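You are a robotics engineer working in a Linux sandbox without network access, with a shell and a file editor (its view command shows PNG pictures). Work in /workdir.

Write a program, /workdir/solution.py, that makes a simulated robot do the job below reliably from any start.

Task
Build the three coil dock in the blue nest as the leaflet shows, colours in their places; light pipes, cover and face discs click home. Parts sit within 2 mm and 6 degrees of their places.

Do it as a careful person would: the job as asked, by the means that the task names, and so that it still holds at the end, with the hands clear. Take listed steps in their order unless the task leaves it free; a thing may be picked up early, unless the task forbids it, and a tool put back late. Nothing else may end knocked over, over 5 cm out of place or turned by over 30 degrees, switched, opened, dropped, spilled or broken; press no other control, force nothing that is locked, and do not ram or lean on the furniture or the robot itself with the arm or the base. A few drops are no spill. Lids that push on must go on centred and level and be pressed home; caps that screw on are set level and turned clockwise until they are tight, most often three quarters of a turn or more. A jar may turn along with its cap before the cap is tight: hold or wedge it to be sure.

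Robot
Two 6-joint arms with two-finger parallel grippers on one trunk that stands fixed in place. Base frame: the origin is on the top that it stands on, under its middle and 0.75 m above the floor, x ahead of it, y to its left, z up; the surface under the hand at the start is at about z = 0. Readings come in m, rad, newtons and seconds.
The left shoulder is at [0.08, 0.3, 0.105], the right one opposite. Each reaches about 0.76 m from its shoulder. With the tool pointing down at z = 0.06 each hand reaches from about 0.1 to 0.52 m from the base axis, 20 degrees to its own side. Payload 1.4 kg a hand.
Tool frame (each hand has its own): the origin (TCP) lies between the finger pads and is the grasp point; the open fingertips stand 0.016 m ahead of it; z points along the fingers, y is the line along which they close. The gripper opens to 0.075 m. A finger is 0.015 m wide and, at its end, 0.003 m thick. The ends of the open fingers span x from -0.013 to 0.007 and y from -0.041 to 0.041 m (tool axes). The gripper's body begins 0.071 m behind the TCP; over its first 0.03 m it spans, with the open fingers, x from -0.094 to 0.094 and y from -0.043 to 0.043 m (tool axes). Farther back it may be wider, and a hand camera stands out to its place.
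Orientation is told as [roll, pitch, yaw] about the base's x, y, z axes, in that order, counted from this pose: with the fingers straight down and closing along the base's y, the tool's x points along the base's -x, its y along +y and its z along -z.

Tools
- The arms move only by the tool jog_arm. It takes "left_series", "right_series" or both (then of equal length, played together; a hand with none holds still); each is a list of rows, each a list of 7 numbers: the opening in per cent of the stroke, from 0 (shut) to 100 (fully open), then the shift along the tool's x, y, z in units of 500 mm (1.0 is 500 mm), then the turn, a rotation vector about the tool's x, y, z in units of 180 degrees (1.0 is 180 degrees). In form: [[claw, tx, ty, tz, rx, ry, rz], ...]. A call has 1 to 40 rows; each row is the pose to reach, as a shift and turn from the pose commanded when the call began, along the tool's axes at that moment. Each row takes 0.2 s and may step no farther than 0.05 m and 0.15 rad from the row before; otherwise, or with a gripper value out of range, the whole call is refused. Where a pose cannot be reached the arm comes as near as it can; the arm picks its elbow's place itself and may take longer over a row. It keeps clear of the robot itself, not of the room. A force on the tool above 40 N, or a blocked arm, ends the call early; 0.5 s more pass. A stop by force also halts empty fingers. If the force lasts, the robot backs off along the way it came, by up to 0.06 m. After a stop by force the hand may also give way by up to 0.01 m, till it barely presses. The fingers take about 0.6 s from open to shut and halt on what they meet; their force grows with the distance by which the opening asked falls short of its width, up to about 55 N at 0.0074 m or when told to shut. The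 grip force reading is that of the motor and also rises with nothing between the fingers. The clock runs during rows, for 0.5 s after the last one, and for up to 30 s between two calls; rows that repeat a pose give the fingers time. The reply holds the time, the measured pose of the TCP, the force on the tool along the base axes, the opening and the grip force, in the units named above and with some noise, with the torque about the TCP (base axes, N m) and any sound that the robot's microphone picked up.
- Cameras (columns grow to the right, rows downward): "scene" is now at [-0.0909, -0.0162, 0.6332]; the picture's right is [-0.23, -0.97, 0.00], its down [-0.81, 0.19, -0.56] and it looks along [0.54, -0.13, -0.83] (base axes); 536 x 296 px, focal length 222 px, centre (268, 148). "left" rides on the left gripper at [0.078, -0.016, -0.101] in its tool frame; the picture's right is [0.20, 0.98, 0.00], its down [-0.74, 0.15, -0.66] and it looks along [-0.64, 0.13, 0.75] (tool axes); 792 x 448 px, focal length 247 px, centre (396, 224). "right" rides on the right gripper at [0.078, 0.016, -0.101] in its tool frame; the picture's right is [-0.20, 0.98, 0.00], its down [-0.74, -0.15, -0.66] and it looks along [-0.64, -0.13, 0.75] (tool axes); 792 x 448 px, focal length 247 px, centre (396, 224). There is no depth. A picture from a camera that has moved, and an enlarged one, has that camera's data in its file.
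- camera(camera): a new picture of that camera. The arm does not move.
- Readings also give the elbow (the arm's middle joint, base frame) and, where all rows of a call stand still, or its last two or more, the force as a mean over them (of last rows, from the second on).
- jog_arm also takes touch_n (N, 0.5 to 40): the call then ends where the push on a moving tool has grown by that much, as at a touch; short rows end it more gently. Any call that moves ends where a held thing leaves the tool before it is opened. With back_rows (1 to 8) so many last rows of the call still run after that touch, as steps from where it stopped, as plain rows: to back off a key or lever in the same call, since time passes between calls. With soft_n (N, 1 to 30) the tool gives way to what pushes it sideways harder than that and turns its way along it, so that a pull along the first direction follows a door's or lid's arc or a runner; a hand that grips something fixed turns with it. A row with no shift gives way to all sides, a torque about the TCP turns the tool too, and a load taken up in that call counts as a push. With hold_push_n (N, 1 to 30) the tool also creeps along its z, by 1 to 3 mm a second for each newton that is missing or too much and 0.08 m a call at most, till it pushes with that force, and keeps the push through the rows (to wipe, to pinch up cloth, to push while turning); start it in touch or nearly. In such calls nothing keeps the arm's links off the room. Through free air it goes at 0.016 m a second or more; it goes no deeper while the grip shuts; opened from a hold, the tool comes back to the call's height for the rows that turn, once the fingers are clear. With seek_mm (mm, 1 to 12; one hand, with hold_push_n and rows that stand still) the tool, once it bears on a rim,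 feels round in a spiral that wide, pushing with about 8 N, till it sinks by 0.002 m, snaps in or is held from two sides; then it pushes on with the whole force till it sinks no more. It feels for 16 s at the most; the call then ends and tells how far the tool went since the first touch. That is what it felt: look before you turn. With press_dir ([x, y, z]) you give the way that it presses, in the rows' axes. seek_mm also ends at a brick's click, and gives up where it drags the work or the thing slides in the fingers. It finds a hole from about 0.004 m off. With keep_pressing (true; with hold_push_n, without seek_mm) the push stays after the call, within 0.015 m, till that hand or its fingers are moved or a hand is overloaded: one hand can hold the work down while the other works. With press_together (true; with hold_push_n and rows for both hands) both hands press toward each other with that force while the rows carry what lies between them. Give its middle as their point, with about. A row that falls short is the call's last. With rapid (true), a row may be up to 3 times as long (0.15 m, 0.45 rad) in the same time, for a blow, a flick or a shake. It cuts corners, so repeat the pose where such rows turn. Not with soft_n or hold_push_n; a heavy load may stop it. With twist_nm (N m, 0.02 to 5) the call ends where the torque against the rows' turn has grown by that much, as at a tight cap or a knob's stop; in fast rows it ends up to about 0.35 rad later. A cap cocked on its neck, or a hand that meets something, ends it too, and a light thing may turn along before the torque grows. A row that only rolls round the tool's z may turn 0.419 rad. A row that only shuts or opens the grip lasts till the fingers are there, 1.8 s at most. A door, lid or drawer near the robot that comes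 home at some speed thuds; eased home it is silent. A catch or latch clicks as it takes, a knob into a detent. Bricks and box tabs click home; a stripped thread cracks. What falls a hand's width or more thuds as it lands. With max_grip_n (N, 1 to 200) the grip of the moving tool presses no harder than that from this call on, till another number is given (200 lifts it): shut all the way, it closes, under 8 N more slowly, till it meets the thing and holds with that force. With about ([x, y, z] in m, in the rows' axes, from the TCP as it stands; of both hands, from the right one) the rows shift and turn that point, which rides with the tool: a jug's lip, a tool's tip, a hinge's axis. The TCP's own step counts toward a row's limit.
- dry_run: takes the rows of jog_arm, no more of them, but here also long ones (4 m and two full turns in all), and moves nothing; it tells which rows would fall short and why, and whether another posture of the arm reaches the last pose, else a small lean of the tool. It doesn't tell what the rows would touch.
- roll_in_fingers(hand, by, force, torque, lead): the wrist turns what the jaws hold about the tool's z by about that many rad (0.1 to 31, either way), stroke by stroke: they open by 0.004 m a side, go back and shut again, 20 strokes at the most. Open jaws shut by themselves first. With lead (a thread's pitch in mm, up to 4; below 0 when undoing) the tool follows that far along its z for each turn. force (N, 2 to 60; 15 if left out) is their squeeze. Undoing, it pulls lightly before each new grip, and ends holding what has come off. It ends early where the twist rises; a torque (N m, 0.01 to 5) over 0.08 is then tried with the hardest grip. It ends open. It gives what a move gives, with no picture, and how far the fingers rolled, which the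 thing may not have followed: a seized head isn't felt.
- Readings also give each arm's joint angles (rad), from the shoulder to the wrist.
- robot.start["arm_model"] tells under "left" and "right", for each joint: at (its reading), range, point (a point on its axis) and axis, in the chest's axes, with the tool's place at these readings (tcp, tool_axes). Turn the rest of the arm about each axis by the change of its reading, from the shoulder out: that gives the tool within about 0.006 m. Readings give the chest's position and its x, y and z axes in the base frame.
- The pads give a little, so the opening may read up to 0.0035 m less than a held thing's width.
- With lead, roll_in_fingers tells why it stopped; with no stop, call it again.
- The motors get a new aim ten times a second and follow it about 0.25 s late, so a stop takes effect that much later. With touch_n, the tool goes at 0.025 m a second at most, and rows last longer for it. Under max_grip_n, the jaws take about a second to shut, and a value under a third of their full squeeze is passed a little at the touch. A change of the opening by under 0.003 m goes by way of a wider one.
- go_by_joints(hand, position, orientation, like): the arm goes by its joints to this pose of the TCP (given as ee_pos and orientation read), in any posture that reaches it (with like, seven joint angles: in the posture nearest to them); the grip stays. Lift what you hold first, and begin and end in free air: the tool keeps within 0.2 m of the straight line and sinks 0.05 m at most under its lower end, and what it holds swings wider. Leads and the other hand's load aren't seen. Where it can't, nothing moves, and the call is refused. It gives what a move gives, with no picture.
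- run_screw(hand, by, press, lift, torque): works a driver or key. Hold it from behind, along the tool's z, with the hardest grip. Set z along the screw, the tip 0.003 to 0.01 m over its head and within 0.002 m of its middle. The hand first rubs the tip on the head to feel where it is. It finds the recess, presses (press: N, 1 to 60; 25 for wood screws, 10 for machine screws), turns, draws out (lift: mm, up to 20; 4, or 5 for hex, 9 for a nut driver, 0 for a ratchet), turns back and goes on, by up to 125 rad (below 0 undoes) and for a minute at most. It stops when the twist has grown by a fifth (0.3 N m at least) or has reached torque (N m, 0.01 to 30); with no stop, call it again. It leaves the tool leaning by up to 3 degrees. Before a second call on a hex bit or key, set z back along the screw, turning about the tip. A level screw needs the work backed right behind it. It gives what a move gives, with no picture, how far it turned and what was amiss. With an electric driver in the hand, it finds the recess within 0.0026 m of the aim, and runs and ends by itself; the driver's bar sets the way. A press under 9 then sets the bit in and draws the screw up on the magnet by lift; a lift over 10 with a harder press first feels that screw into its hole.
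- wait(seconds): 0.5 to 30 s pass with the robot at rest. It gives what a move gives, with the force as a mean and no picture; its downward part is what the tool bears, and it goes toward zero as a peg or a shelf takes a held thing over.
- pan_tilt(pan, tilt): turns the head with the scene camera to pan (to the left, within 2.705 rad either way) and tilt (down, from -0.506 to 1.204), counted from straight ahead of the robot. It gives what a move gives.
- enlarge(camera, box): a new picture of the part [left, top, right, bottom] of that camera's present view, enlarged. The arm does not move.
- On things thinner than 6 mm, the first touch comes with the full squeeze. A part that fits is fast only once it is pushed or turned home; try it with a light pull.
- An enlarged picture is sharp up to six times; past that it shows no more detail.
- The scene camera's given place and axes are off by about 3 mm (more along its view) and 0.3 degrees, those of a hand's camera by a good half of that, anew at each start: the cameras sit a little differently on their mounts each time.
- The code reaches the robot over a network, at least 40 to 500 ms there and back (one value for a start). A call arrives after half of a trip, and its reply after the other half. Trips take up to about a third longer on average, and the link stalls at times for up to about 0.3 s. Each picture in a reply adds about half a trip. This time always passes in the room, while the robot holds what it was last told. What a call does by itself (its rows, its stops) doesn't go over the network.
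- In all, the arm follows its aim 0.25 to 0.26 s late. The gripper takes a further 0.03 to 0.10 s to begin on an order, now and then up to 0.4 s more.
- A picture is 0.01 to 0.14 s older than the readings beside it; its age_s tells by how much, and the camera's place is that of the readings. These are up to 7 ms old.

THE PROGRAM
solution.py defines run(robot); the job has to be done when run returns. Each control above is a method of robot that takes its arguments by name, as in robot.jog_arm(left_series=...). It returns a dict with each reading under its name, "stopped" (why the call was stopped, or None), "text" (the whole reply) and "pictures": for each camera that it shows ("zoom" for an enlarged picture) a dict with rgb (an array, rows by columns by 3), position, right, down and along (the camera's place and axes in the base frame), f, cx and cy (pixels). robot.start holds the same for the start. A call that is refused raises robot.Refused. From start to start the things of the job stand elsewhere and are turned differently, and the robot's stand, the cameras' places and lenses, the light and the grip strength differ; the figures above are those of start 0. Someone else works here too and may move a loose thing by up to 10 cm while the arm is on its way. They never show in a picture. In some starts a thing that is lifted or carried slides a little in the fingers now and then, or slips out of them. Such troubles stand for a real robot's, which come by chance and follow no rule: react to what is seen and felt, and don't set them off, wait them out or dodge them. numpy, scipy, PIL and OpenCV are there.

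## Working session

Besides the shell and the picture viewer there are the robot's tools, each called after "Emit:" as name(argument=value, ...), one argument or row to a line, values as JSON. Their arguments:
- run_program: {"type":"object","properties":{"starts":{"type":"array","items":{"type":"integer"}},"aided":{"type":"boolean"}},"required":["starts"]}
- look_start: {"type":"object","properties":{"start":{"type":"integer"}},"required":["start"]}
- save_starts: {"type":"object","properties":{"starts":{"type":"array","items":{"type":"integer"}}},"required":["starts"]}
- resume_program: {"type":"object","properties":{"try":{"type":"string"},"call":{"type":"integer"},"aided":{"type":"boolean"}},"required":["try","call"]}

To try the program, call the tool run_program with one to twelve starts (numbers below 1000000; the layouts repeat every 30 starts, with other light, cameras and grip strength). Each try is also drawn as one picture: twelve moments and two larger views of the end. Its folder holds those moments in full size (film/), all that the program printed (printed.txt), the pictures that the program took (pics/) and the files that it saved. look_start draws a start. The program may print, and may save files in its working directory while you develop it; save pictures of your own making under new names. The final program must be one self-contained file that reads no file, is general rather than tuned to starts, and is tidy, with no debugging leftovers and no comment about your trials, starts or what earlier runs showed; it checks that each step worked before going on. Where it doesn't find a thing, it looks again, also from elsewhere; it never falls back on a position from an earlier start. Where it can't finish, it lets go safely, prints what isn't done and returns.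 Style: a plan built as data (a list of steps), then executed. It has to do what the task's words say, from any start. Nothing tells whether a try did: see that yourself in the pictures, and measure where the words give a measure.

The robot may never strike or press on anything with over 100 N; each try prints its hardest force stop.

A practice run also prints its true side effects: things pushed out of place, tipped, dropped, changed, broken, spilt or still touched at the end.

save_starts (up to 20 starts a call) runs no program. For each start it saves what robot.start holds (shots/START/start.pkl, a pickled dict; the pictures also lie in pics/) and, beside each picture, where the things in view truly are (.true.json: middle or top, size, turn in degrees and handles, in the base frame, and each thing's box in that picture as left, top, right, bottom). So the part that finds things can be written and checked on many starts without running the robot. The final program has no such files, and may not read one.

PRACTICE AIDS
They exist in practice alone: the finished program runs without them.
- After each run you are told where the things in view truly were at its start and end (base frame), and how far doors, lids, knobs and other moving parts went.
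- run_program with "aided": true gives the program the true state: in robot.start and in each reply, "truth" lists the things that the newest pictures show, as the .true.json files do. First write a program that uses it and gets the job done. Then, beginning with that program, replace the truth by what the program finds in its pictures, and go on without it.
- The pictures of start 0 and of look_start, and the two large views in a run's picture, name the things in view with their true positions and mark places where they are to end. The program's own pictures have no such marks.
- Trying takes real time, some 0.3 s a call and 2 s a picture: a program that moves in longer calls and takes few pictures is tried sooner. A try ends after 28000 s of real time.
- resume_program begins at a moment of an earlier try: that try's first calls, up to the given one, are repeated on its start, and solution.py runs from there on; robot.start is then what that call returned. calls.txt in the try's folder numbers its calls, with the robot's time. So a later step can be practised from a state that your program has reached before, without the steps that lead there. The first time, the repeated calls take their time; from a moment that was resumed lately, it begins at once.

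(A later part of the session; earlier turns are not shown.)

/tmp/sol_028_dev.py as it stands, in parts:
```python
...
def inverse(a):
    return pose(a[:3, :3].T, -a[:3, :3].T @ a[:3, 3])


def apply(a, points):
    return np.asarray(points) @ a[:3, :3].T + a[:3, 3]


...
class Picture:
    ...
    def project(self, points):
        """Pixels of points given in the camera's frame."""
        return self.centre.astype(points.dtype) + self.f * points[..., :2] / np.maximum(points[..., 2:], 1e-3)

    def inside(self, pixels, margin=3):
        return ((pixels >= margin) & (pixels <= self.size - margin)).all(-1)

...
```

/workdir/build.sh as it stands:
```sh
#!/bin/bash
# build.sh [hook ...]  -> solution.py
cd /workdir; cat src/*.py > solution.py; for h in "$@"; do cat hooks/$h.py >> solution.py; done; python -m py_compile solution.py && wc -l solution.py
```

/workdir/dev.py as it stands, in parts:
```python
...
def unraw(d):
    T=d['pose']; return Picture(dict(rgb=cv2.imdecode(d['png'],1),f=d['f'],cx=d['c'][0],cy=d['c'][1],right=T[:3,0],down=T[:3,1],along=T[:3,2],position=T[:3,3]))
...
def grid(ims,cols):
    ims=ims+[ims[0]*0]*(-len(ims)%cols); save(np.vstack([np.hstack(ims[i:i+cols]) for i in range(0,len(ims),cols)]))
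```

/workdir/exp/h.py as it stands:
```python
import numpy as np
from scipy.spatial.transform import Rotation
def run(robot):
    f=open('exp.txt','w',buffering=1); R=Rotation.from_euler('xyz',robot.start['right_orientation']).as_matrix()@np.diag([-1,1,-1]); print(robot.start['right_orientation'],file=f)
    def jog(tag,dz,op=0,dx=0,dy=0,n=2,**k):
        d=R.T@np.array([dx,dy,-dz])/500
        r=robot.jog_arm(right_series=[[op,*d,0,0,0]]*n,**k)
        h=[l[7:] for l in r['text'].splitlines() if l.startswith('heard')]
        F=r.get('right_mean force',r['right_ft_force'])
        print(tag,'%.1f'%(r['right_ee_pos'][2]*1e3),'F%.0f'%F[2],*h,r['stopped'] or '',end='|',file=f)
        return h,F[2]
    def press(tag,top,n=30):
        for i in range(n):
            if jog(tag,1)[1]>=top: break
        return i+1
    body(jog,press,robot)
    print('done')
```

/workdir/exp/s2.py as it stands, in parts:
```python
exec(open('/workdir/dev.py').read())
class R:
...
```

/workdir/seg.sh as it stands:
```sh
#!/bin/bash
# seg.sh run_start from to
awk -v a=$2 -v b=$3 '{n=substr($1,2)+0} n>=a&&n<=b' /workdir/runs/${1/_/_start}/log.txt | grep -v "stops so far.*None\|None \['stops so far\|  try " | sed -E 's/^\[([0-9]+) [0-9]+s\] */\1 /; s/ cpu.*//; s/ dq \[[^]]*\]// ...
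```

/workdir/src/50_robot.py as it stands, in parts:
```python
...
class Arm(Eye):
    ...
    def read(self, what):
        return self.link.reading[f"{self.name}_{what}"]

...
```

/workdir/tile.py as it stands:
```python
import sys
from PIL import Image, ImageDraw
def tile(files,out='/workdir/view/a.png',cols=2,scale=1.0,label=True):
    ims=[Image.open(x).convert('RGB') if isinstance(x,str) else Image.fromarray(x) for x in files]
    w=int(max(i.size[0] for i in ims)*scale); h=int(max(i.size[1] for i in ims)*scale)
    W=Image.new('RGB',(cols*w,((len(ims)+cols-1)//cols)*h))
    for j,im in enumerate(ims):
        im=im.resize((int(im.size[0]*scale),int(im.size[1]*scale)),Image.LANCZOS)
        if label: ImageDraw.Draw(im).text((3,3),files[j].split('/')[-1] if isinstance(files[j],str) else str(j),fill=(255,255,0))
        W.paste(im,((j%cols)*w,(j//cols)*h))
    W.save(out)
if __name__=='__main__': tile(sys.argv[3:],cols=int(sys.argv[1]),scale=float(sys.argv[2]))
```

```bash
cd /workdir && ./build.sh log && rm -rf /tmp/src_030 && cp -r src /tmp/src_030
```

```text
2441 solution.py
```

Emit:
run_program(
  starts=[180,182,183,189,193,199,200,201,203,205],
)

```text
start 180: the program ran to its end; ended at 1086 s after 567 calls; force stops 0; side effects: none; picture: runs/030_start180/film.png
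truly, at the start (base frame, m): dock floor middle [0.237, 0.04, 0.027], turned -170.0 degrees; green circuit board middle [0.335, 0.305, 0.018], turned -90.0 degrees; small fan middle [0.49, -0.266, 0.007], turned 81.0 degrees; finned heat sink middle [0.436, 0.02, 0.005], turned -46.0 degrees; ferrite disc middle [0.237, -0.255, 0.016], turned -90.0 degrees; blue rimmed coil middle [0.313, -0.33, 0.017], turned -90.0 degrees; finned heat sink middle [0.473, -0.457, 0.005], turned 108.0 degrees; ferrite disc middle [0.237, -0.33, 0.016], turned -90.0 degrees; yellow rimmed coil middle [0.313, -0.405, 0.017], turned -90.0 degrees; finned heat sink middle [0.405, -0.208, 0.005], turned 7.0 degrees; red rimmed coil middle [0.313, -0.255, 0.017], turned -90.0 degrees; light pipe middle [0.447, -0.066, 0.012], turned -143.0 degrees; white dock cover middle [0.444, 0.26, 0.017], turned -88.0 degrees; black face disc middle [0.27, -0.515, 0.005], turned -108.0 degrees; grey face disc middle [0.142, -0.109, 0.005], turned -3.0 degrees; pink face disc middle [0.171, -0.201, 0.005], turned 85.0 degrees
truly, at the end (base frame, m): dock floor middle [0.3, -0.02, 0.026], turned -90.0 degrees; green circuit board middle [0.299, -0.019, 0.026], turned -90.0 degrees; ferrite disc middle [0.3, -0.021, 0.035], turned 16.0 degrees; blue rimmed coil middle [0.3, 0.052, 0.038], turned -151.0 degrees; ferrite disc middle [0.299, 0.053, 0.035], turned 42.0 degrees; yellow rimmed coil middle [0.3, -0.022, 0.038], turned -15.0 degrees; ferrite disc middle [0.3, -0.096, 0.035], turned 46.0 degrees; red rimmed coil middle [0.3, -0.096, 0.038], turned -61.0 degrees; light pipe middle [0.3, -0.132, 0.036], turned 154.0 degrees; light pipe middle [0.299, 0.016, 0.036], turned -145.0 degrees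; light pipe middle [0.3, -0.058, 0.036], turned -25.0 degrees; white dock cover middle [0.3, -0.02, 0.031], turned -90.0 degrees; black face disc middle [0.3, 0.052, 0.048], turned 27.0 degrees; grey face disc middle [0.3, -0.022, 0.048], turned 11.0 degrees; pink face disc middle [0.3, -0.096, 0.048], turned -170.0 degrees
All parts are fitted.

start 182: the program ran to its end; ended at 1414 s after 670 calls; force stops 0; side effects: none; picture: runs/030_start182/film.png
truly, at the start (base frame, m): dock floor middle [0.189, 0.357, 0.027], turned 73.0 degrees; green circuit board middle [0.316, 0.407, 0.018], turned -91.0 degrees; small fan middle [0.518, -0.355, 0.007], turned -173.0 degrees; finned heat sink middle [0.522, -0.214, 0.005], turned -32.0 degrees; ferrite disc middle [0.237, -0.155, 0.016], turned -90.0 degrees; blue rimmed coil middle [0.313, -0.23, 0.017], turned -90.0 degrees; finned heat sink middle [0.471, 0.048, 0.005], turned 113.0 degrees; ferrite disc middle [0.237, -0.23, 0.016], turned -90.0 degrees; yellow rimmed coil middle [0.313, -0.305, 0.017], turned -90.0 degrees; finned heat sink middle [0.39, 0.108, 0.005], turned 7.0 degrees; ferrite disc middle [0.237, -0.305, 0.016], turned -90.0 degrees; red rimmed coil middle [0.313, -0.155, 0.017], turned -90.0 degrees; white dock cover middle [0.5, 0.494, 0.017], turned -91.0 degrees; black face disc middle [0.432, -0.08, 0.005], turned 21.0 degrees; grey face disc middle [0.151, -0.203, 0.005], turned 32.0 degrees; pink face disc middle [0.408, -0.462, 0.005], turned 160.0 degrees
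truly, at the end (base frame, m): dock floor middle [0.3, 0.08, 0.026], turned -90.0 degrees; green circuit board middle [0.3, 0.079, 0.026], turned -90.0 degrees; ferrite disc middle [0.3, 0.152, 0.035], turned 140.0 degrees; blue rimmed coil middle [0.3, 0.151, 0.038], turned -165.0 degrees; ferrite disc middle [0.3, 0.077, 0.035], turned 135.0 degrees; yellow rimmed coil middle [0.301, 0.078, 0.038], turned -30.0 degrees; ferrite disc middle [0.301, 0.004, 0.035], turned -12.0 degrees; red rimmed coil middle [0.301, 0.004, 0.038], turned -75.0 degrees; light pipe middle [0.3, 0.114, 0.036], turned 99.0 degrees; light pipe middle [0.3, 0.04, 0.036], turned -74.0 degrees; light pipe middle [0.301, -0.034, 0.036], turned -29.0 degrees; white dock cover middle [0.3, 0.08, 0.031], turned -90.0 degrees; black face disc middle [0.3, 0.152, 0.048], turned -143.0 degrees; grey face disc middle [0.3, 0.078, 0.048], turned 121.0 degrees; pink face disc middle [0.3, 0.004, 0.048], turned -110.0 degrees
Trouble: the right arm has no free way.
Trouble: the heat sink is not where it was seen.
Trouble: the left arm was stopped: stopped in row 11 (left hand): the held thing left the tool; the commanded pose is now the measured one.
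All parts are fitted.

start 183: the program ran to its end; ended at 1506 s after 663 calls; force stops 0; side effects: none; picture: runs/030_start183/film.png
truly, at the start (base frame, m): dock floor middle [0.225, 0.195, 0.026], turned 87.0 degrees; green circuit board middle [0.307, 0.457, 0.018], turned -89.0 degrees; small fan middle [0.417, -0.328, 0.007], turned 52.0 degrees; finned heat sink middle [0.415, 0.104, 0.005], turned 119.0 degrees; ferrite disc middle [0.237, -0.105, 0.016], turned -90.0 degrees; blue rimmed coil middle [0.313, -0.18, 0.017], turned -90.0 degrees; finned heat sink middle [0.069, -0.103, 0.005], turned 4.0 degrees; ferrite disc middle [0.237, -0.18, 0.016], turned -90.0 degrees; yellow rimmed coil middle [0.313, -0.255, 0.017], turned -90.0 degrees; finned heat sink middle [0.478, -0.363, 0.005], turned -1.0 degrees; ferrite disc middle [0.237, -0.255, 0.016], turned -90.0 degrees; red rimmed coil middle [0.313, -0.105, 0.017], turned -90.0 degrees; light pipe middle [0.412, -0.067, 0.012], turned -4.0 degrees; light pipe middle [0.416, 0.325, 0.012], turned -171.0 degrees; light pipe middle [0.404, 0.16, 0.012], turned 4.0 degrees; white dock cover middle [0.526, 0.517, 0.017], turned -103.0 degrees
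truly, at the end (base frame, m): dock floor middle [0.3, 0.13, 0.026], turned -90.0 degrees; green circuit board middle [0.3, 0.13, 0.026], turned -90.0 degrees; ferrite disc middle [0.3, 0.202, 0.035], turned 149.0 degrees; blue rimmed coil middle [0.3, 0.203, 0.038], turned 121.0 degrees; ferrite disc middle [0.3, 0.129, 0.035], turned -168.0 degrees; yellow rimmed coil middle [0.3, 0.128, 0.038], turned 73.0 degrees; ferrite disc middle [0.3, 0.054, 0.035], turned 75.0 degrees; red rimmed coil middle [0.3, 0.054, 0.038], turned 46.0 degrees; light pipe middle [0.3, 0.017, 0.036], turned 176.0 degrees; light pipe middle [0.3, 0.165, 0.036], turned 159.0 degrees; light pipe middle [0.3, 0.091, 0.036], turned 33.0 degrees; white dock cover middle [0.3, 0.13, 0.031], turned -90.0 degrees; black face disc middle [0.3, 0.202, 0.048], turned 71.0 degrees; grey face disc middle [0.3, 0.128, 0.048], turned 162.0 degrees; pink face disc middle [0.3, 0.054, 0.048], turned -153.0 degrees
All parts are fitted.

start 189: the program ran to its end; ended at 1128 s after 563 calls; force stops 0; side effects: none; picture: runs/030_start189/film.png
truly, at the start (base frame, m): dock floor middle [0.169, 0.558, 0.024], turned 55.0 degrees; green circuit board middle [0.314, 0.556, 0.018], turned -89.0 degrees; small fan middle [0.171, -0.065, 0.007], turned 3.0 degrees; finned heat sink middle [0.364, -0.239, 0.005], turned 9.0 degrees; ferrite disc middle [0.237, -0.005, 0.016], turned -90.0 degrees; blue rimmed coil middle [0.313, -0.08, 0.017], turned -90.0 degrees; finned heat sink middle [0.203, 0.207, 0.005], turned -94.0 degrees; ferrite disc middle [0.237, -0.08, 0.016], turned -90.0 degrees; yellow rimmed coil middle [0.313, -0.155, 0.017], turned -90.0 degrees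; finned heat sink middle [0.092, -0.059, 0.005], turned 44.0 degrees; ferrite disc middle [0.237, -0.155, 0.016], turned -90.0 degrees; red rimmed coil middle [0.313, -0.005, 0.017], turned -90.0 degrees; light pipe middle [0.395, 0.021, 0.012], turned -6.0 degrees; white dock cover middle [0.441, 0.513, 0.017], turned -90.0 degrees; black face disc middle [0.461, 0.004, 0.005], turned -152.0 degrees; grey face disc middle [0.592, 0.018, 0.005], turned 48.0 degrees
truly, at the end (base frame, m): dock floor middle [0.3, 0.23, 0.026], turned -90.0 degrees; green circuit board middle [0.299, 0.231, 0.026], turned -90.0 degrees; small fan middle [0.299, 0.345, 0.03], turned 0.0 degrees; finned heat sink middle [0.364, -0.239, 0.005], turned 9.0 degrees; ferrite disc middle [0.237, -0.005, 0.016], turned -90.0 degrees; blue rimmed coil middle [0.313, -0.08, 0.017], turned -90.0 degrees; finned heat sink middle [0.203, 0.207, 0.005], turned -94.0 degrees; ferrite disc middle [0.237, -0.08, 0.016], turned -90.0 degrees; yellow rimmed coil middle [0.313, -0.155, 0.017], turned -90.0 degrees; finned heat sink middle [0.092, -0.059, 0.005], turned 44.0 degrees; ferrite disc middle [0.237, -0.155, 0.016], turned -90.0 degrees; red rimmed coil middle [0.313, -0.005, 0.017], turned -90.0 degrees; light pipe middle [0.299, 0.192, 0.036], turned -97.0 degrees; light pipe middle [0.299, 0.266, 0.036], turned 111.0 degrees; light pipe middle [0.133, 0.336, 0.012], turned 10.0 degrees; white dock cover middle [0.441, 0.513, 0.017], turned -90.0 degrees
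CRASH

start 193: the program ran to its end; ended at 1306 s after 582 calls; force stops 0; side effects: none; picture: runs/030_start193/film.png
truly, at the start (base frame, m): dock floor middle [0.261, 0.102, 0.029], turned 90.0 degrees; green circuit board middle [0.335, 0.305, 0.018], turned -90.0 degrees; small fan middle [0.507, -0.301, 0.007], turned -86.0 degrees; finned heat sink middle [0.354, -0.55, 0.005], turned 74.0 degrees; ferrite disc middle [0.237, -0.255, 0.016], turned -90.0 degrees; blue rimmed coil middle [0.313, -0.33, 0.017], turned -90.0 degrees; finned heat sink middle [0.426, -0.449, 0.005], turned 12.0 degrees; ferrite disc middle [0.237, -0.33, 0.016], turned -90.0 degrees; yellow rimmed coil middle [0.313, -0.405, 0.017], turned -90.0 degrees; finned heat sink middle [0.447, -0.251, 0.005], turned 77.0 degrees; red rimmed coil middle [0.313, -0.255, 0.017], turned -90.0 degrees; light pipe middle [0.406, 0.039, 0.012], turned -106.0 degrees; white dock cover middle [0.443, 0.297, 0.017], turned 87.0 degrees; black face disc middle [0.518, -0.445, 0.005], turned 22.0 degrees; grey face disc middle [0.411, -0.045, 0.005], turned -138.0 degrees; pink face disc middle [0.051, -0.099, 0.005], turned 174.0 degrees
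truly, at the end (base frame, m): dock floor middle [0.3, -0.02, 0.026], turned 90.0 degrees; green circuit board middle [0.3, -0.02, 0.026], turned 90.0 degrees; small fan middle [0.3, -0.134, 0.03], turned 180.0 degrees; ferrite disc middle [0.3, 0.056, 0.035], turned 75.0 degrees; blue rimmed coil middle [0.3, -0.092, 0.038], turned -15.0 degrees; ferrite disc middle [0.3, -0.018, 0.035], turned -77.0 degrees; yellow rimmed coil middle [0.3, -0.018, 0.038], turned -16.0 degrees; red rimmed coil middle [0.3, 0.056, 0.038], turned 61.0 degrees; light pipe middle [0.3, 0.019, 0.036], turned -16.0 degrees; light pipe middle [0.3, 0.093, 0.036], turned 84.0 degrees; light pipe middle [0.3, -0.055, 0.036], turned -53.0 degrees; white dock cover middle [0.3, -0.02, 0.031], turned 90.0 degrees; black face disc middle [0.3, -0.092, 0.048], turned 22.0 degrees; grey face disc middle [0.3, -0.018, 0.048], turned 11.0 degrees; pink face disc middle [0.3, 0.056, 0.048], turned 83.0 degrees
All parts are fitted.

start 199: the program ran to its end; ended at 1290 s after 603 calls; force stops 0; side effects: none; picture: runs/030_start199/film.png
truly, at the start (base frame, m): dock floor middle [0.147, 0.477, 0.024], turned -26.0 degrees; green circuit board middle [0.326, 0.558, 0.018], turned -91.0 degrees; small fan middle [0.232, 0.087, 0.007], turned 164.0 degrees; finned heat sink middle [0.415, 0.011, 0.005], turned 119.0 degrees; ferrite disc middle [0.237, -0.005, 0.016], turned -90.0 degrees; blue rimmed coil middle [0.313, -0.08, 0.017], turned -90.0 degrees; finned heat sink middle [0.197, 0.156, 0.005], turned 6.0 degrees; ferrite disc middle [0.237, -0.08, 0.016], turned -90.0 degrees; yellow rimmed coil middle [0.313, -0.155, 0.017], turned -90.0 degrees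; finned heat sink middle [0.39, -0.22, 0.005], turned 127.0 degrees; ferrite disc middle [0.237, -0.155, 0.016], turned -90.0 degrees; red rimmed coil middle [0.313, -0.005, 0.017], turned -90.0 degrees; light pipe middle [0.468, 0.266, 0.012], turned 10.0 degrees; light pipe middle [0.594, -0.072, 0.012], turned -65.0 degrees; white dock cover middle [0.503, 0.687, 0.017], turned 120.0 degrees; black face disc middle [0.121, -0.051, 0.005], turned 71.0 degrees
truly, at the end (base frame, m): dock floor middle [0.3, 0.23, 0.026], turned -90.0 degrees; green circuit board middle [0.3, 0.229, 0.026], turned -90.0 degrees; ferrite disc middle [0.3, 0.228, 0.035], turned -133.0 degrees; blue rimmed coil middle [0.3, 0.301, 0.038], turned 134.0 degrees; ferrite disc middle [0.3, 0.301, 0.035], turned -3.0 degrees; yellow rimmed coil middle [0.3, 0.228, 0.038], turned 75.0 degrees; finned heat sink middle [0.299, 0.154, 0.029], turned -41.0 degrees; ferrite disc middle [0.299, 0.153, 0.035], turned 165.0 degrees; red rimmed coil middle [0.299, 0.154, 0.038], turned -64.0 degrees; light pipe middle [0.3, 0.264, 0.036], turned 99.0 degrees; light pipe middle [0.3, 0.19, 0.036], turned 56.0 degrees; light pipe middle [0.3, 0.116, 0.036], turned 34.0 degrees; white dock cover middle [0.3, 0.23, 0.031], turned -90.0 degrees; black face disc middle [0.3, 0.302, 0.048], turned 146.0 degrees; grey face disc middle [0.3, 0.228, 0.048], turned -146.0 degrees; pink face disc middle [0.3, 0.154, 0.048], turned 89.0 degrees
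Trouble: the left arm was stopped: stopped in row 7 (left hand): the held thing left the tool; the commanded pose is now the measured one.
Trouble: the right arm was stopped: stopped in row 9 (right hand): the held thing left the tool; the commanded pose is now the measured one.
All parts are fitted.

start 200: the program ran to its end; ended at 1132 s after 536 calls; force stops 0; side effects: none; picture: runs/030_start200/film.png
truly, at the start (base frame, m): dock floor middle [0.17, 0.138, 0.016], turned -83.0 degrees; green circuit board middle [0.335, 0.255, 0.018], turned -90.0 degrees; small fan middle [0.508, -0.383, 0.007], turned -130.0 degrees; finned heat sink middle [0.389, -0.537, 0.005], turned 168.0 degrees; ferrite disc middle [0.237, -0.305, 0.016], turned -90.0 degrees; blue rimmed coil middle [0.313, -0.38, 0.017], turned -90.0 degrees; finned heat sink middle [0.178, -0.171, 0.005], turned 132.0 degrees; ferrite disc middle [0.237, -0.38, 0.016], turned -90.0 degrees; yellow rimmed coil middle [0.313, -0.455, 0.017], turned -90.0 degrees; finned heat sink middle [0.523, -0.298, 0.005], turned 124.0 degrees; red rimmed coil middle [0.313, -0.305, 0.017], turned -90.0 degrees; light pipe middle [0.416, -0.028, 0.012], turned -27.0 degrees; light pipe middle [0.389, -0.147, 0.012], turned 130.0 degrees; light pipe middle [0.466, -0.373, 0.012], turned -119.0 degrees; white dock cover middle [0.526, 0.318, 0.017], turned 50.0 degrees; black face disc middle [0.23, -0.582, 0.005], turned -164.0 degrees
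truly, at the end (base frame, m): dock floor middle [0.3, -0.07, 0.026], turned -90.0 degrees; green circuit board middle [0.301, -0.07, 0.026], turned -90.0 degrees; ferrite disc middle [0.3, -0.146, 0.035], turned 26.0 degrees; blue rimmed coil middle [0.3, 0.002, 0.038], turned 49.0 degrees; ferrite disc middle [0.301, -0.072, 0.035], turned 45.0 degrees; yellow rimmed coil middle [0.3, -0.073, 0.038], turned -15.0 degrees; red rimmed coil middle [0.301, -0.146, 0.038], turned -59.0 degrees; light pipe middle [0.3, -0.183, 0.036], turned -146.0 degrees; light pipe middle [0.301, -0.035, 0.036], turned 145.0 degrees; light pipe middle [0.3, -0.109, 0.036], turned 31.0 degrees; white dock cover middle [0.3, -0.07, 0.031], turned -90.0 degrees; black face disc middle [0.3, 0.002, 0.048], turned -44.0 degrees; grey face disc middle [0.3, -0.072, 0.048], turned 66.0 degrees; pink face disc middle [0.3, -0.146, 0.048], turned 161.0 degrees
All parts are fitted.

start 201: the program ran to its end; ended at 1393 s after 675 calls; force stops 0; side effects: none; picture: runs/030_start201/film.png
truly, at the start (base frame, m): dock floor middle [0.203, 0.147, 0.025], turned 4.0 degrees; green circuit board middle [0.335, 0.355, 0.018], turned -90.0 degrees; small fan middle [0.158, -0.271, 0.007], turned -121.0 degrees; finned heat sink middle [0.122, 0.049, 0.005], turned 75.0 degrees; ferrite disc middle [0.237, -0.205, 0.016], turned -90.0 degrees; blue rimmed coil middle [0.313, -0.28, 0.017], turned -90.0 degrees; finned heat sink middle [0.469, -0.076, 0.005], turned 131.0 degrees; ferrite disc middle [0.237, -0.28, 0.016], turned -90.0 degrees; yellow rimmed coil middle [0.313, -0.355, 0.017], turned -90.0 degrees; finned heat sink middle [0.478, -0.487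, 0.005], turned -164.0 degrees; ferrite disc middle [0.237, -0.355, 0.016], turned -90.0 degrees; red rimmed coil middle [0.313, -0.205, 0.017], turned -90.0 degrees; light pipe middle [0.399, 0.114, 0.012], turned 154.0 degrees; light pipe middle [0.484, 0.012, 0.012], turned -92.0 degrees; white dock cover middle [0.475, 0.461, 0.017], turned 81.0 degrees; black face disc middle [0.166, -0.193, 0.005], turned 86.0 degrees
truly, at the end (base frame, m): dock floor middle [0.3, 0.03, 0.026], turned -90.0 degrees; green circuit board middle [0.299, 0.031, 0.026], turned -90.0 degrees; ferrite disc middle [0.299, 0.028, 0.035], turned 47.0 degrees; blue rimmed coil middle [0.3, 0.103, 0.038], turned -150.0 degrees; ferrite disc middle [0.299, -0.046, 0.035], turned 9.0 degrees; yellow rimmed coil middle [0.3, 0.028, 0.038], turned -13.0 degrees; ferrite disc middle [0.299, 0.103, 0.035], turned -97.0 degrees; red rimmed coil middle [0.299, -0.046, 0.038], turned -6.0 degrees; light pipe middle [0.299, 0.066, 0.036], turned 114.0 degrees; light pipe middle [0.299, -0.008, 0.036], turned -145.0 degrees; light pipe middle [0.299, -0.082, 0.036], turned -106.0 degrees; white dock cover middle [0.3, 0.03, 0.031], turned -90.0 degrees; black face disc middle [0.3, 0.102, 0.048], turned 176.0 degrees; grey face disc middle [0.3, 0.028, 0.048], turned -41.0 degrees; pink face disc middle [0.3, -0.046, 0.048], turned -9.0 degrees
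Trouble: the right arm was stopped: stopped in row 16 (right hand): the held thing left the tool; the commanded pose is now the measured one.
Trouble: the red coil does not go in.
Trouble: the fingers did not close on the grey face disc.
All parts are fitted.

start 203: the program ran to its end; ended at 1016 s after 336 calls; force stops 0; side effects: none; picture: runs/030_start203/film.png
truly, at the start (base frame, m): dock floor middle [0.195, 0.355, 0.03], turned -90.0 degrees; green circuit board middle [0.285, 0.355, 0.018], turned -90.0 degrees; small fan middle [0.361, -0.259, 0.007], turned 116.0 degrees; finned heat sink middle [0.038, -0.173, 0.005], turned 120.0 degrees; ferrite disc middle [0.187, -0.205, 0.016], turned -90.0 degrees; blue rimmed coil middle [0.263, -0.28, 0.017], turned -90.0 degrees; finned heat sink middle [0.121, -0.111, 0.005], turned -50.0 degrees; ferrite disc middle [0.187, -0.28, 0.016], turned -90.0 degrees; yellow rimmed coil middle [0.263, -0.355, 0.017], turned -90.0 degrees; finned heat sink middle [0.311, -0.465, 0.005], turned 60.0 degrees; ferrite disc middle [0.187, -0.355, 0.016], turned -90.0 degrees; red rimmed coil middle [0.263, -0.205, 0.017], turned -90.0 degrees; light pipe middle [0.333, 0.316, 0.012], turned 0.0 degrees; white dock cover middle [0.384, 0.289, 0.017], turned -90.0 degrees; black face disc middle [0.138, -0.433, 0.005], turned 38.0 degrees; grey face disc middle [0.448, -0.477, 0.005], turned 24.0 degrees
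truly, at the end (base frame, m): dock floor middle [0.25, 0.03, 0.026], turned -90.0 degrees; green circuit board middle [0.249, 0.031, 0.026], turned -90.0 degrees; small fan middle [0.249, 0.145, 0.03], turned -90.0 degrees; finned heat sink middle [0.038, -0.173, 0.005], turned 120.0 degrees; ferrite disc middle [0.187, -0.205, 0.016], turned -90.0 degrees; blue rimmed coil middle [0.263, -0.28, 0.017], turned -90.0 degrees; finned heat sink middle [0.249, 0.028, 0.029], turned 34.0 degrees; ferrite disc middle [0.187, -0.28, 0.016], turned -90.0 degrees; yellow rimmed coil middle [0.263, -0.355, 0.017], turned -90.0 degrees; finned heat sink middle [0.25, 0.103, 0.029], turned 157.0 degrees; ferrite disc middle [0.187, -0.355, 0.016], turned -90.0 degrees; red rimmed coil middle [0.263, -0.205, 0.017], turned -90.0 degrees; light pipe middle [0.249, -0.008, 0.036], turned 79.0 degrees; light pipe middle [0.249, 0.066, 0.036], turned -55.0 degrees; white dock cover middle [0.432, 0.358, 0.017], turned -94.0 degrees; black face disc middle [0.138, -0.433, 0.005], turned 38.0 degrees
Trouble: the fingers do not get on to the heat sink.
Trouble: the right arm fell short on its way.
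Trouble: the right arm fell short on its way.
Trouble: the right arm fell short on its way.
Trouble: the right arm fell short on its way.
Trouble: the right arm fell short on its way.
Trouble: the right arm fell short on its way.
Trouble: the right arm fell short on its way.
Stopped: gave up after 8 attempts.
Not fitted: heat sink, ferrite, ferrite, ferrite, blue coil, yellow coil, red coil, cover, black face disc, grey face disc, pink face disc.

start 205: the program ran to its end; ended at 1016 s after 548 calls; force stops 0; side effects: none; picture: runs/030_start205/film.png
truly, at the start (base frame, m): dock floor middle [0.149, 0.027, 0.016], turned -95.0 degrees; green circuit board middle [0.335, 0.155, 0.018], turned -90.0 degrees; small fan middle [0.147, -0.417, 0.007], turned 0.0 degrees; finned heat sink middle [0.216, -0.229, 0.005], turned 84.0 degrees; ferrite disc middle [0.237, -0.405, 0.016], turned -90.0 degrees; blue rimmed coil middle [0.313, -0.48, 0.017], turned -90.0 degrees; finned heat sink middle [0.186, -0.32, 0.005], turned 87.0 degrees; ferrite disc middle [0.237, -0.48, 0.016], turned -90.0 degrees; yellow rimmed coil middle [0.313, -0.555, 0.017], turned -90.0 degrees; finned heat sink middle [0.417, -0.426, 0.005], turned -37.0 degrees; ferrite disc middle [0.237, -0.555, 0.016], turned -90.0 degrees; white dock cover middle [0.554, 0.18, 0.017], turned -3.0 degrees; black face disc middle [0.367, -0.616, 0.005], turned 180.0 degrees; grey face disc middle [0.418, -0.344, 0.005], turned 179.0 degrees; pink face disc middle [0.513, -0.641, 0.005], turned -175.0 degrees
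truly, at the end (base frame, m): dock floor middle [0.3, -0.17, 0.026], turned -90.0 degrees; green circuit board middle [0.3, -0.17, 0.026], turned -90.0 degrees; small fan middle [0.3, -0.056, 0.03], turned 90.0 degrees; finned heat sink middle [0.301, -0.098, 0.029], turned 165.0 degrees; blue rimmed coil middle [0.3, -0.098, 0.038], turned 0.0 degrees; ferrite disc middle [0.3, -0.097, 0.035], turned 31.0 degrees; yellow rimmed coil middle [0.301, -0.172, 0.038], turned -12.0 degrees; finned heat sink middle [0.3, -0.171, 0.029], turned -8.0 degrees; ferrite disc middle [0.3, -0.172, 0.035], turned 29.0 degrees; light pipe middle [0.3, -0.135, 0.036], turned 40.0 degrees; light pipe middle [0.3, -0.283, 0.036], turned 142.0 degrees; light pipe middle [0.3, -0.209, 0.036], turned 84.0 degrees; white dock cover middle [0.3, -0.17, 0.031], turned -90.0 degrees; black face disc middle [0.3, -0.098, 0.048], turned -151.0 degrees; grey face disc middle [0.3, -0.172, 0.048], turned -91.0 degrees; pink face disc middle [0.3, -0.246, 0.048], turned -175.0 degrees
All parts are fitted.
```

```bash
cd /workdir; tail -25 runs/030_start189/log.txt | cut -c1-200; grep -n "things" runs/030_start193/log.txt | head -2 | cut -c1-300; grep -n "nest" runs/030_start193/log.txt | head -20 | cut -c1-150
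```

```text
         ~~~~^^^^^^^
  File "solution.py", line 2326, in run
    builder.persist(builder.fit, step)
    ~~~~~~~~~~~~~~~^^^^^^^^^^^^^^^^^^^
  File "solution.py", line 2303, in persist
    return job(*arguments)
  File "solution.py", line 2272, in fit
    thing = self.review(step) or self.place(step)
                                 ~~~~~~~~~~^^^^^^
  File "solution.py", line 2260, in place
    carry, nudge = self.fetch(step), np.zeros(3)
                   ~~~~~~~~~~^^^^^^
  File "solution.py", line 2122, in fetch
    self.survey(kind)
    ~~~~~~~~~~~^^^^^^
  File "solution.py", line 2349, in <lambda>
    old = getattr(cls, f.__name__); setattr(cls, f.__name__, lambda *a, **k: f(old, *a, **k))
                                                                             ~^^^^^^^^^^^^^^
  File "solution.py", line 2409, in survey
    if D.vain > 2: raise SystemError("search in vain")
                   ^^^^^^^^^^^^^^^^^^^^^^^^^^^^^^^^^^^
SystemError: search in vain

[563 1771s] PRINT CRASH
[563 1771s] END cpu 107
63:[37 165s]   things [('leaflet', 0.51, 0.06), ('nest', 0.3, -0.02), ('cover', 0.45, 0.29), ('board', 0.34, 0.3), ('floor', 0.26, 0.1), ('ferrite', 0.24, -0.26), ('ferrite', 0.24, -0.33), ('fan', 0.5, -0.3), ('red coi', 0.31, -0.26), ('blue co', 0.31, -0.33), ('yellow ', 0.31, -0.41), ('heat si', 0
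6:[23 76s]   try scene nest [ 0.3  -0.02] yaw -91 0.73
7:[23 79s]   try scene nest [ 0.3  -0.03] yaw 88 0.74
11:[23 87s]   see#2 scene nest  OK 0.73 n=378 r(0.0 -0.1 1.4) t(6.4 3.3 0.3) cpu 0.5
56:[37 162s]   see#20 scene nest  OK 0.89 n=296 r(-0.1 -0.1 0.0) t(-1.0 -2.3 1.7) cpu 0.3
63:[37 165s]   things [('leaflet', 0.51, 0.06), ('nest', 0.3, -0.02), ('cover', 0.45, 0.29), ('board', 0.34, 0.3), ('floor', 0.26, 0.1), ('ferrite', 0
66:[40 183s]   see#23 left nest  OK 0.84 n=203 r(1.4 -1.0 2.1) t(9.4 4.7 -5.0) cpu 0.3
78:[53 233s]   see#28 left nest  OK 0.86 n=106 r(-0.1 -0.2 0.0) t(-2.0 3.0 -1.0) cpu 0.3
81:[55 240s]   see#30 left nest  OK 0.89 n=193 r(-0.6 0.0 -0.0) t(-0.4 -0.3 0.3) cpu 0.1
84:[57 247s]   see#32 left nest  OK 0.88 n=216 r(-0.1 -0.1 0.1) t(0.4 -0.3 0.2) cpu 0.1
88:[60 256s]   see#34 left nest  OK 0.85 n=259 r(-0.0 0.0 0.0) t(-0.3 -0.2 -0.4) cpu 0.1
93:[63 264s]   see#36 left nest  OK 0.83 n=225 r(-0.0 0.0 -0.2) t(-0.3 0.8 0.1) cpu 0.1
107:[78 331s]   see#42 left nest  OK 0.90 n=298 r(0.0 0.3 0.2) t(0.0 0.3 1.1) cpu 0.5
109:[80 342s]   see#43 left nest  OK 0.86 n=76 r(-0.0 0.1 -0.1) t(-0.5 0.3 0.1) cpu 0.1
112:[82 349s]   see#45 left nest  OK 0.91 n=77 r(0.1 -0.0 -0.0) t(-0.1 0.4 -0.6) cpu 0.1
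115:[84 355s]   see#47 left nest  OK 0.91 n=78 r(-0.0 0.1 0.0) t(0.1 -0.4 0.2) cpu 0.1
118:[86 360s]   see#49 left nest  OK 0.88 n=88 r(0.0 0.0 -0.0) t(-0.1 0.2 -0.2) cpu 0.1
121:[88 367s]   see#51 left nest  OK 0.88 n=95 r(0.0 0.0 -0.0) t(-0.0 -0.1 -0.3) cpu 0.1
124:[90 372s]   see#53 left nest  OK 0.90 n=89 r(0.1 0.1 0.1) t(-0.1 -0.1 -0.1) cpu 0.1
128:[93 385s]   see#55 left nest  OK 0.87 n=205 r(0.0 -0.0 0.0) t(-0.2 0.1 -0.3) cpu 0.1
131:[95 394s]   see#57 left nest  OK 0.86 n=245 r(0.0 0.0 0.0) t(-0.2 0.1 -0.6) cpu 0.1
```

View /workdir/runs/030_start193/film.png

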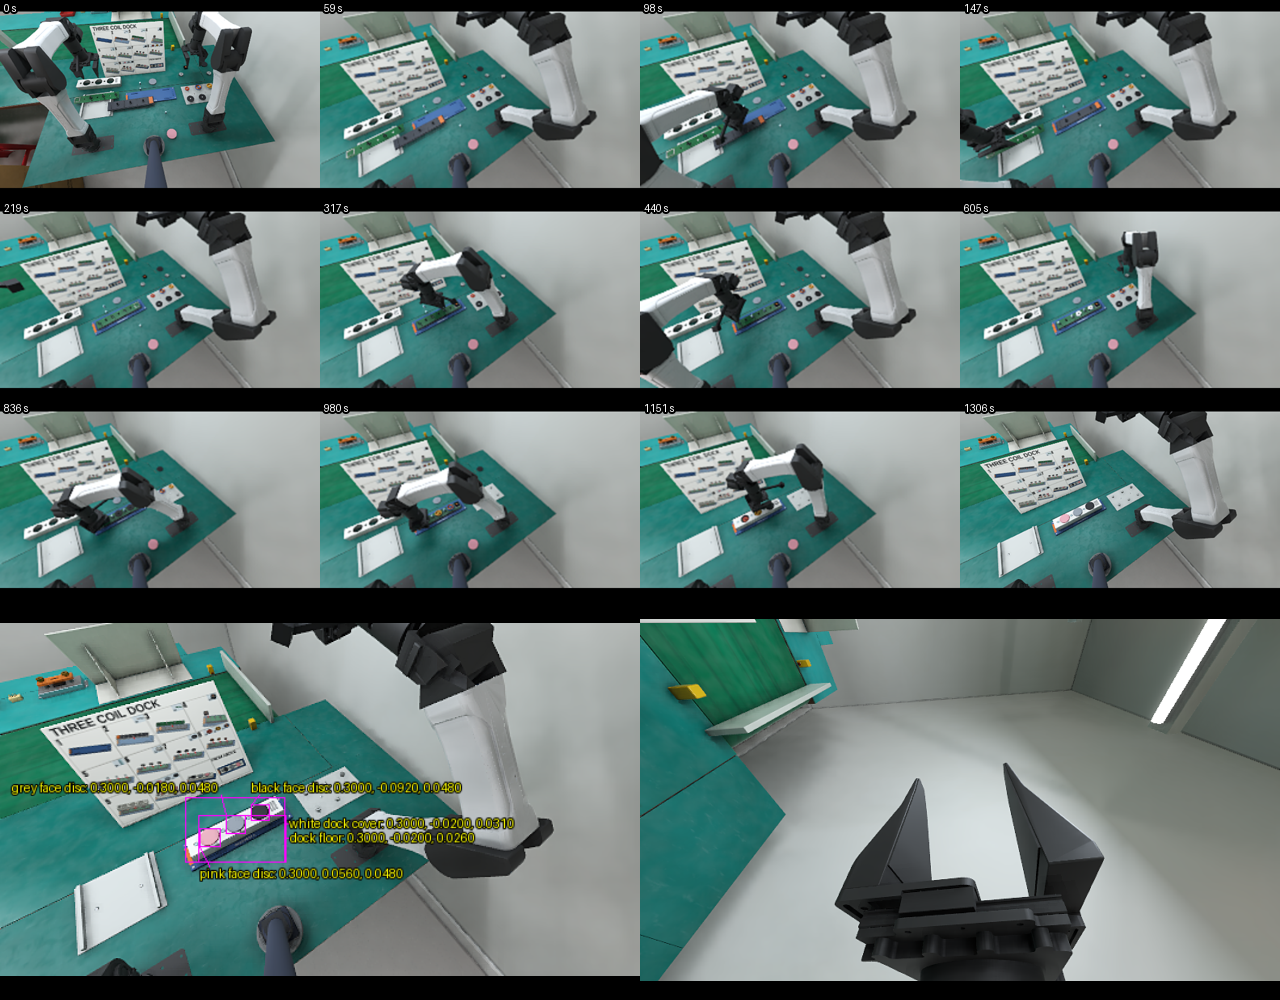

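```bash
cd /workdir && grep -n "PRINT\|!!" runs/030_start203/log.txt | grep -v "heard" | cut -c1-330 | head -30; ./seg.sh 030_203 305 322 200
```

```text
351:[272 1116s]   !! jog_arm None ["right hand out of reach, approached as far as the arm can: row 5 (row 5: the arm would meet the robot's body; short by 0.008 m and 0.035 rad)"]
354:[274 1120s]   !! jog_arm None ["right hand out of reach, approached as far as the arm can: row 1 (row 1: the arm would meet the robot's body; short by 0.003 m and 0.0 rad)"]
356:[274 1120s] PRINT Trouble: the fingers do not get on to the heat sink.
360:[282 1197s]   !! jog_arm None ["right hand out of reach, approached as far as the arm can: row 9 (row 9: the arm would meet the robot's body; short by 0.004 m and 0.017 rad)"]
362:[282 1197s] PRINT Trouble: the right arm fell short on its way.
366:[290 1267s]   !! jog_arm None ["right hand out of reach, approached as far as the arm can: row 8 (row 8: the arm would meet the robot's body; short by 0.003 m and 0.017 rad)"]
368:[290 1267s] PRINT Trouble: the right arm fell short on its way.
372:[298 1351s]   !! jog_arm None ["right hand out of reach, approached as far as the arm can: row 9 (row 9: the arm would meet the robot's body; short by 0.003 m and 0.017 rad)"]
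374:[298 1351s] PRINT Trouble: the right arm fell short on its way.
378:[306 1430s]   !! jog_arm None ["right hand out of reach, approached as far as the arm can: row 10 (row 10: the arm would meet the robot's body; short by 0.007 m and 0.035 rad)"]
380:[306 1430s] PRINT Trouble: the right arm fell short on its way.
384:[314 1517s]   !! jog_arm None ["right hand out of reach, approached as far as the arm can: row 10 (row 10: the arm would meet the robot's body; short by 0.007 m and 0.035 rad)"]
386:[314 1517s] PRINT Trouble: the right arm fell short on its way.
390:[322 1608s]   !! jog_arm None ["right hand out of reach, approached as far as the arm can: row 10 (row 10: the arm would meet the robot's body; short by 0.006 m and 0.035 rad)"]
392:[322 1608s] PRINT Trouble: the right arm fell short on its way.
396:[330 1692s]   !! jog_arm None ["right hand out of reach, approached as far as the arm can: row 10 (row 10: the arm would meet the robot's body; short by 0.006 m and 0.035 rad)"]
398:[330 1692s] PRINT Trouble: the right arm fell short on its way.
399:[330 1692s] PRINT Stopped: gave up after 8 attempts.
402:[335 1709s] PRINT Not fitted: heat sink, ferrite, ferrite, ferrite, blue coil, yellow coil, red coil, cover, black face disc, grey face disc, pink face disc.
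306 !! jog_arm None ["right hand out of reach, approached as far as the arm can: row 10 (row 10: the arm would meet the robot's body; short by 0.007 m and 0.035 rad)"]
306 move right n=51 at [ 64.6 -167.2 64.6] err [ 2.2 3.7 11.5] F [-0. -1. 1.] w 0.5
306 PRINT Trouble: the right arm fell short on its way.
308 move right n=10 at [ 65.3 -166.4 94.8] err [0.7 0.9 0.2] F [-1. -0. -1.] w 0.5
311 move right n=48 at [ -76.2 -220.4 118.6] err [ 0.8 0.2 -0.6] F [ 1. -1. -1.] w 0.5
312 see#162 right heat sink OK 0.93 n=156 r(0.2 0.3 -0.0) t(-0.5 -0.3 1.9)
314 !! jog_arm None ["right hand out of reach, approached as far as the arm can: row 10 (row 10: the arm would meet the robot's body; short by 0.007 m and 0.035 rad)"]
314 move right n=51 at [ 63.3 -167.5 65. ] err [ 0.9 3.4 11.8] F [-0. 0. 0.] w 0.5
314 PRINT Trouble: the right arm fell short on its way.
316 move right n=10 at [ 64.9 -166.8 94.4] err [ 1.6 0.8 -0.5] F [0. 2. 0.] w 0.5
319 move right n=47 at [ -75. -220.8 118. ] err [ 2. -0.3 -1.4] F [ 1. -0. 0.] w 0.5
320 see#163 right heat sink OK 0.93 n=156 r(0.1 0.3 0.1) t(-0.3 -0.3 1.7)
322 !! jog_arm None ["right hand out of reach, approached as far as the arm can: row 10 (row 10: the arm would meet the robot's body; short by 0.006 m and 0.035 rad)"]
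322 move right n=51 at [ 63.5 -167.4 64.6] err [ 1.1 3.5 11.4] F [0. 0. 1.] w 0.5
322 PRINT Trouble: the right arm fell short on its way.
```

```bash
cd /workdir && grep -n "SCAN\|SURVEYED\|things\|try.*pipe\|PRINT" runs/030_start189/log.txt | cut -c1-420 | head -60
```

```text
5:[20 55s] SCAN 1 scene 8
21:[20 67s]   try scene light pipe [0.39 0.03] yaw 0 0.87
22:[20 67s]   try scene light pipe [0.19 0.15] yaw 0 0.85
23:[20 67s]   try scene light pipe [0.18 0.22] yaw 0 0.77
24:[20 67s]   try scene light pipe [0.18 0.21] yaw 0 0.76
25:[20 68s]   try scene light pipe [0.2  0.03] yaw 0 0.59
26:[20 68s]   try scene light pipe [0.2  0.19] yaw 0 0.77
27:[20 68s]   try scene light pipe [0.19 0.19] yaw 0 0.76
62:[30 130s] SCAN 2 scene 8
64:[30 139s]   try scene light pipe [ 0.2 -0. ] yaw 0 0.67
65:[30 139s]   try scene light pipe [ 0.2  -0.02] yaw 0 0.65
66:[30 140s]   try scene light pipe [ 0.2  -0.07] yaw 0 0.62
70:[40 185s] SCAN 3 right 6
76:[51 237s] SCAN 4 left 6
81:[51 240s] SURVEYED missing ['light pipe']
82:[51 240s]   things [('leaflet', 0.52, 0.31), ('nest', 0.29, 0.23), ('floor', 0.16, 0.56), ('board', 0.31, 0.56), ('ferrite', 0.24, -0.0), ('ferrite', 0.24, -0.15), ('fan', 0.17, -0.06), ('ferrite', 0.24, -0.08), ('heat si', 0.36, -0.23), ('heat si', 0.09, -0.06), ('blue co', 0.32, -0.08), ('yellow ', 0.32, -0.15), ('heat si', 0.2, 0.21), ('pink fa', 0.44, -0.28), ('red coi', 0.31, -0.0), ('grey fa', 0.58, 0.03), (
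169:[134 534s] SCAN 5 scene 8
171:[134 535s]   try scene light pipe [0.32 0.04] yaw 0 0.57
172:[134 535s]   try scene light pipe [ 0.2 -0. ] yaw 0 0.64
173:[144 550s] SCAN 6 scene 8
175:[144 552s]   try scene light pipe [0.2  0.01] yaw 0 0.68
177:[152 574s] SCAN 7 left 6
181:[159 603s] SCAN 8 right 4
185:[168 631s] SCAN 9 left 6
189:[177 659s] SCAN 10 right 6
193:[185 683s] SCAN 11 left 6
197:[191 703s] SCAN 12 right 4
201:[199 732s] SCAN 13 left 6
204:[206 750s] SCAN 14 left 6
207:[214 775s] SCAN 15 left 6
211:[223 806s] SCAN 16 right 6
215:[231 836s] SCAN 17 left 6
219:[238 861s] SCAN 18 right 4
223:[248 891s] SCAN 19 left 6
226:[255 905s] SCAN 20 left 6
228:[255 906s] SURVEYED missing ['light pipe']
255:[286 992s] SCAN 21 scene 8
257:[296 1004s] SCAN 22 scene 8
259:[296 1005s]   try scene light pipe [ 0.2  -0.07] yaw 0 0.62
260:[296 1005s]   try scene light pipe [0.2  0.01] yaw 0 0.68
262:[304 1026s] SCAN 23 left 6
266:[311 1053s] SCAN 24 right 4
270:[320 1081s] SCAN 25 left 6
274:[329 1112s] SCAN 26 right 6
278:[337 1138s] SCAN 27 left 6
282:[343 1160s] SCAN 28 right 4
286:[351 1183s] SCAN 29 left 6
289:[358 1198s] SCAN 30 left 6
292:[366 1219s] SCAN 31 left 6
296:[375 1245s] SCAN 32 right 6
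300:[383 1271s] SCAN 33 left 6
304:[390 1297s] SCAN 34 right 4
308:[400 1326s] SCAN 35 left 6
311:[407 1339s] SCAN 36 left 6
313:[407 1339s] SURVEYED missing ['light pipe']
348:[444 1443s] SCAN 37 scene 8
350:[454 1455s] SCAN 38 scene 8
352:[454 1457s]   try scene light pipe [ 0.2  -0.01] yaw 0 0.63
353:[454 1457s]   try scene light pipe [0.2  0.01] yaw 0 0.68
354:[454 1457s]   try scene light pipe [ 0.2  -0.02] yaw 0 0.68
```

```bash
cd /workdir && cat > /tmp/v1.py <<'E'
exec(open('/workdir/dev.py').read())
run=sys.argv[1]; P=np.array(eval(sys.argv[2])); ims=[]
for n in range(1,int(sys.argv[3])+1):
    s=pickle.load(open('/workdir/runs/%s/scan%d.pkl'%(run.replace('_','_start'),n),'rb'))
    loc=apply(inverse(s['camera']),P)
    if loc[2]<0: continue
    for d in s['pics']:
        p=unraw(d); px=p.project(loc[None])[0]
        if p.inside(px[None],5)[0]:
            r=0.04*p.f/loc[2]; k=160/r
            M=np.array([[k,0,-(px[0]-r)*k],[0,k,-(px[1]-r)*k]])
            c=cv2.warpAffine(p.rgb.astype('uint8'),M,(320,320),flags=cv2.INTER_CUBIC)
            cv2.putText(c,'%d %s d=%.2f'%(n,s['eye'],np.linalg.norm(loc)),(5,20),0,.6,(255,255,0)); ims.append(c); break
grid(ims[:12],4)
E
python /tmp/v1.py 030_189 "(0.133,0.336,0.012)" 20; cat src/22_chart.py
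```

```text
# ---------------------------------------------------------------- finding things by their colours

class Paint:
    """Ranges of redness, blueness and brightness: logarithms of ratios, evened out by the bench."""
    BENCH = (-2.0, -0.27), (-0.14, 0.04), (-0.9, 0.8)
    BLUE = (-0.9, -0.1), (0.2, 1.0), (-0.8, 1.0)
    GREEN = (-1.4, -0.17), (-0.8, -0.15), (-0.9, 0.7)
    ORANGE = (0.28, 0.8), (-1.2, -0.27), (-0.7, 1.0)
    RED = (0.6, 1.6), (-0.35, 0.15), (-0.7, 0.8)
    YELLOW = (-0.05, 0.33), (-2.0, -0.5), (-0.2, 1.0)
    PINK = (0.14, 0.5), (-0.04, 0.25), (0.1, 1.1)
    WHITE = (-0.25, 0.16), (-0.17, 0.15), (0.33, 2.0)
    SNOW = (-0.25, 0.16), (-0.17, 0.15), (0.65, 2.0)
    GREY = (-0.22, 0.12), (-0.07, 0.2), (0.15, 0.85)
    SLATE = (-0.22, 0.14), (-0.06, 0.2), (-0.9, 0.35)
    GLASS = (-0.58, -0.1), (-0.025, 0.2), (-0.7, 1.1)
    BLACK = (-0.4, 0.25), (-0.2, 0.22), (-4.0, -0.15)


# At least that share of the points (millimetres) has the paint, or else lacks it.
Patch = namedtuple("Patch", "paint least points has", defaults=[True])


def lacks(paint, least, points):
    return Patch(paint, least, points, False)


class Chart:
    """The bench as seen from one place, redrawn from straight above."""
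    CELL = 1.5 * MM
    XS, YS = np.arange(-0.06, 0.8, CELL), np.arange(-0.87, 0.87, CELL)

    def __init__(self, pictures, camera):
        self.eye, self.masks = camera[:3, 3], {}
        colours = np.zeros((len(self.XS), len(self.YS), 3), np.float32)
        self.shown = np.zeros(colours.shape[:2], bool)
        across, along, _, origin = inverse(camera)[:3].T
        local = np.float32(self.XS[:, None, None] * across + origin) + np.float32(self.YS[:, None] * along)
        steep = np.linalg.norm(local, axis=2) < 2.4 * self.eye[2]
        for picture in pictures:
            pixels = picture.project(local)
            inside = picture.inside(pixels, 1) & steep
            colours[inside] = picture.colours(pixels, 0.6)[inside]
            self.shown |= inside
        red, green, blue = np.log(colours + 8).transpose(2, 0, 1)
        brightness = np.log(colours.mean(2) + 8)
        bench = self.shown & (red - green < -0.4) & (np.abs(blue - green + 0.06) < 0.13)
        cast, light = (np.median(tone[bench]) if bench.any() else 0 for tone in (blue - green + 0.06, brightness))
        self.tones = red - green, blue - green - cast, brightness - light

    @classmethod
    def cells(cls, x, y):
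        return tuple(np.rint((place - axis[0]) / cls.CELL).astype(int).clip(0, len(axis) - 1)
                     for place, axis in ((x, cls.XS), (y, cls.YS)))

    @classmethod
    def extent(cls, mask):
        """The least and the greatest x and y of the mask's broad parts."""
        rows, columns = np.nonzero(ndimage.binary_opening(mask, np.ones((15, 15))))
        return np.array([(axis[cells.min()], axis[cells.max()])
                         for axis, cells in ((cls.XS, rows), (cls.YS, columns))]).T

    def mask(self, paint):
        if paint not in self.masks:
            self.masks[paint] = self.shown & np.all([(low < tone) & (tone < high) for tone, (low, high)
                                                     in zip(self.tones, paint)], axis=0)
        return self.masks[paint]

    def shares(self, patch, spots, height):
        """For each spot (x, y, yaw), the share of the patch's points that look as they should."""
        x, y, z = (patch.points.T * MM).astype(np.float32)
        scale = self.eye[2] / (self.eye[2] - height - z)
        found = []
        for some in np.array_split(spots.astype(np.float32), 1 + len(spots) * len(x) // 100000):
            cos, sin = np.cos(some[:, 2:]), np.sin(some[:, 2:])
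            places = some[:, :1] + cos * x - sin * y, some[:, 1:2] + sin * x + cos * y
            cells = self.cells(*(eye + scale * (place - eye) for place, eye in zip(places, self.eye)))
            found.append((self.shown[cells] & (self.mask(patch.paint)[cells] == patch.has)).mean(1))
        return np.concatenate(found)

    def matches(self, patches, spots, height):
        """The spots at which all the patches match, with a score as a fourth column."""
        scores = np.zeros(len(spots))
        for patch in patches:
            shares = self.shares(patch, spots, height)
            good = shares >= patch.least
            spots, scores = spots[good], (scores + shares)[good]
        return np.c_[spots, scores]

    def search(self, patches, period, height):
        """Poses in which the patches match, best first. The first patch is round the middle."""
        size = max(np.abs(patch.points[:, :2]).max() for patch in patches) * MM
        step = np.clip(size / 50, self.CELL, 4 * MM)
        grid = np.stack(np.meshgrid(np.arange(0, 0.72, step), np.arange(-0.8, 0.8, step), 0), -1)
        middles = self.matches(patches[:1], grid.reshape(-1, 3), height)[:, :3]
        found = np.vstack([self.matches(patches[1:], middles + yaw * UP, height)
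                           for yaw in np.arange(0, period or 1e-3, 2 * step / size)])
        spots, scores = found[:, :3], found[:, 3]
        while len(spots):
            best = spots[np.argmax(scores)]
            off = np.c_[spots[:, :2] - best[:2], wrapped(spots[:, 2] - best[2], period or 1)]
            apart = np.hypot(off[:, 0], off[:, 1])
            near = (apart < 0.7 * size) & (np.abs(off[:, 2]) < 1)
            x, y, yaw = best + off[near & (apart < 10 * MM) & (scores > scores.max() - 0.05)].mean(0)
            yield level(x, y, height, yaw)
            spots, scores = spots[~near], scores[~near]
```

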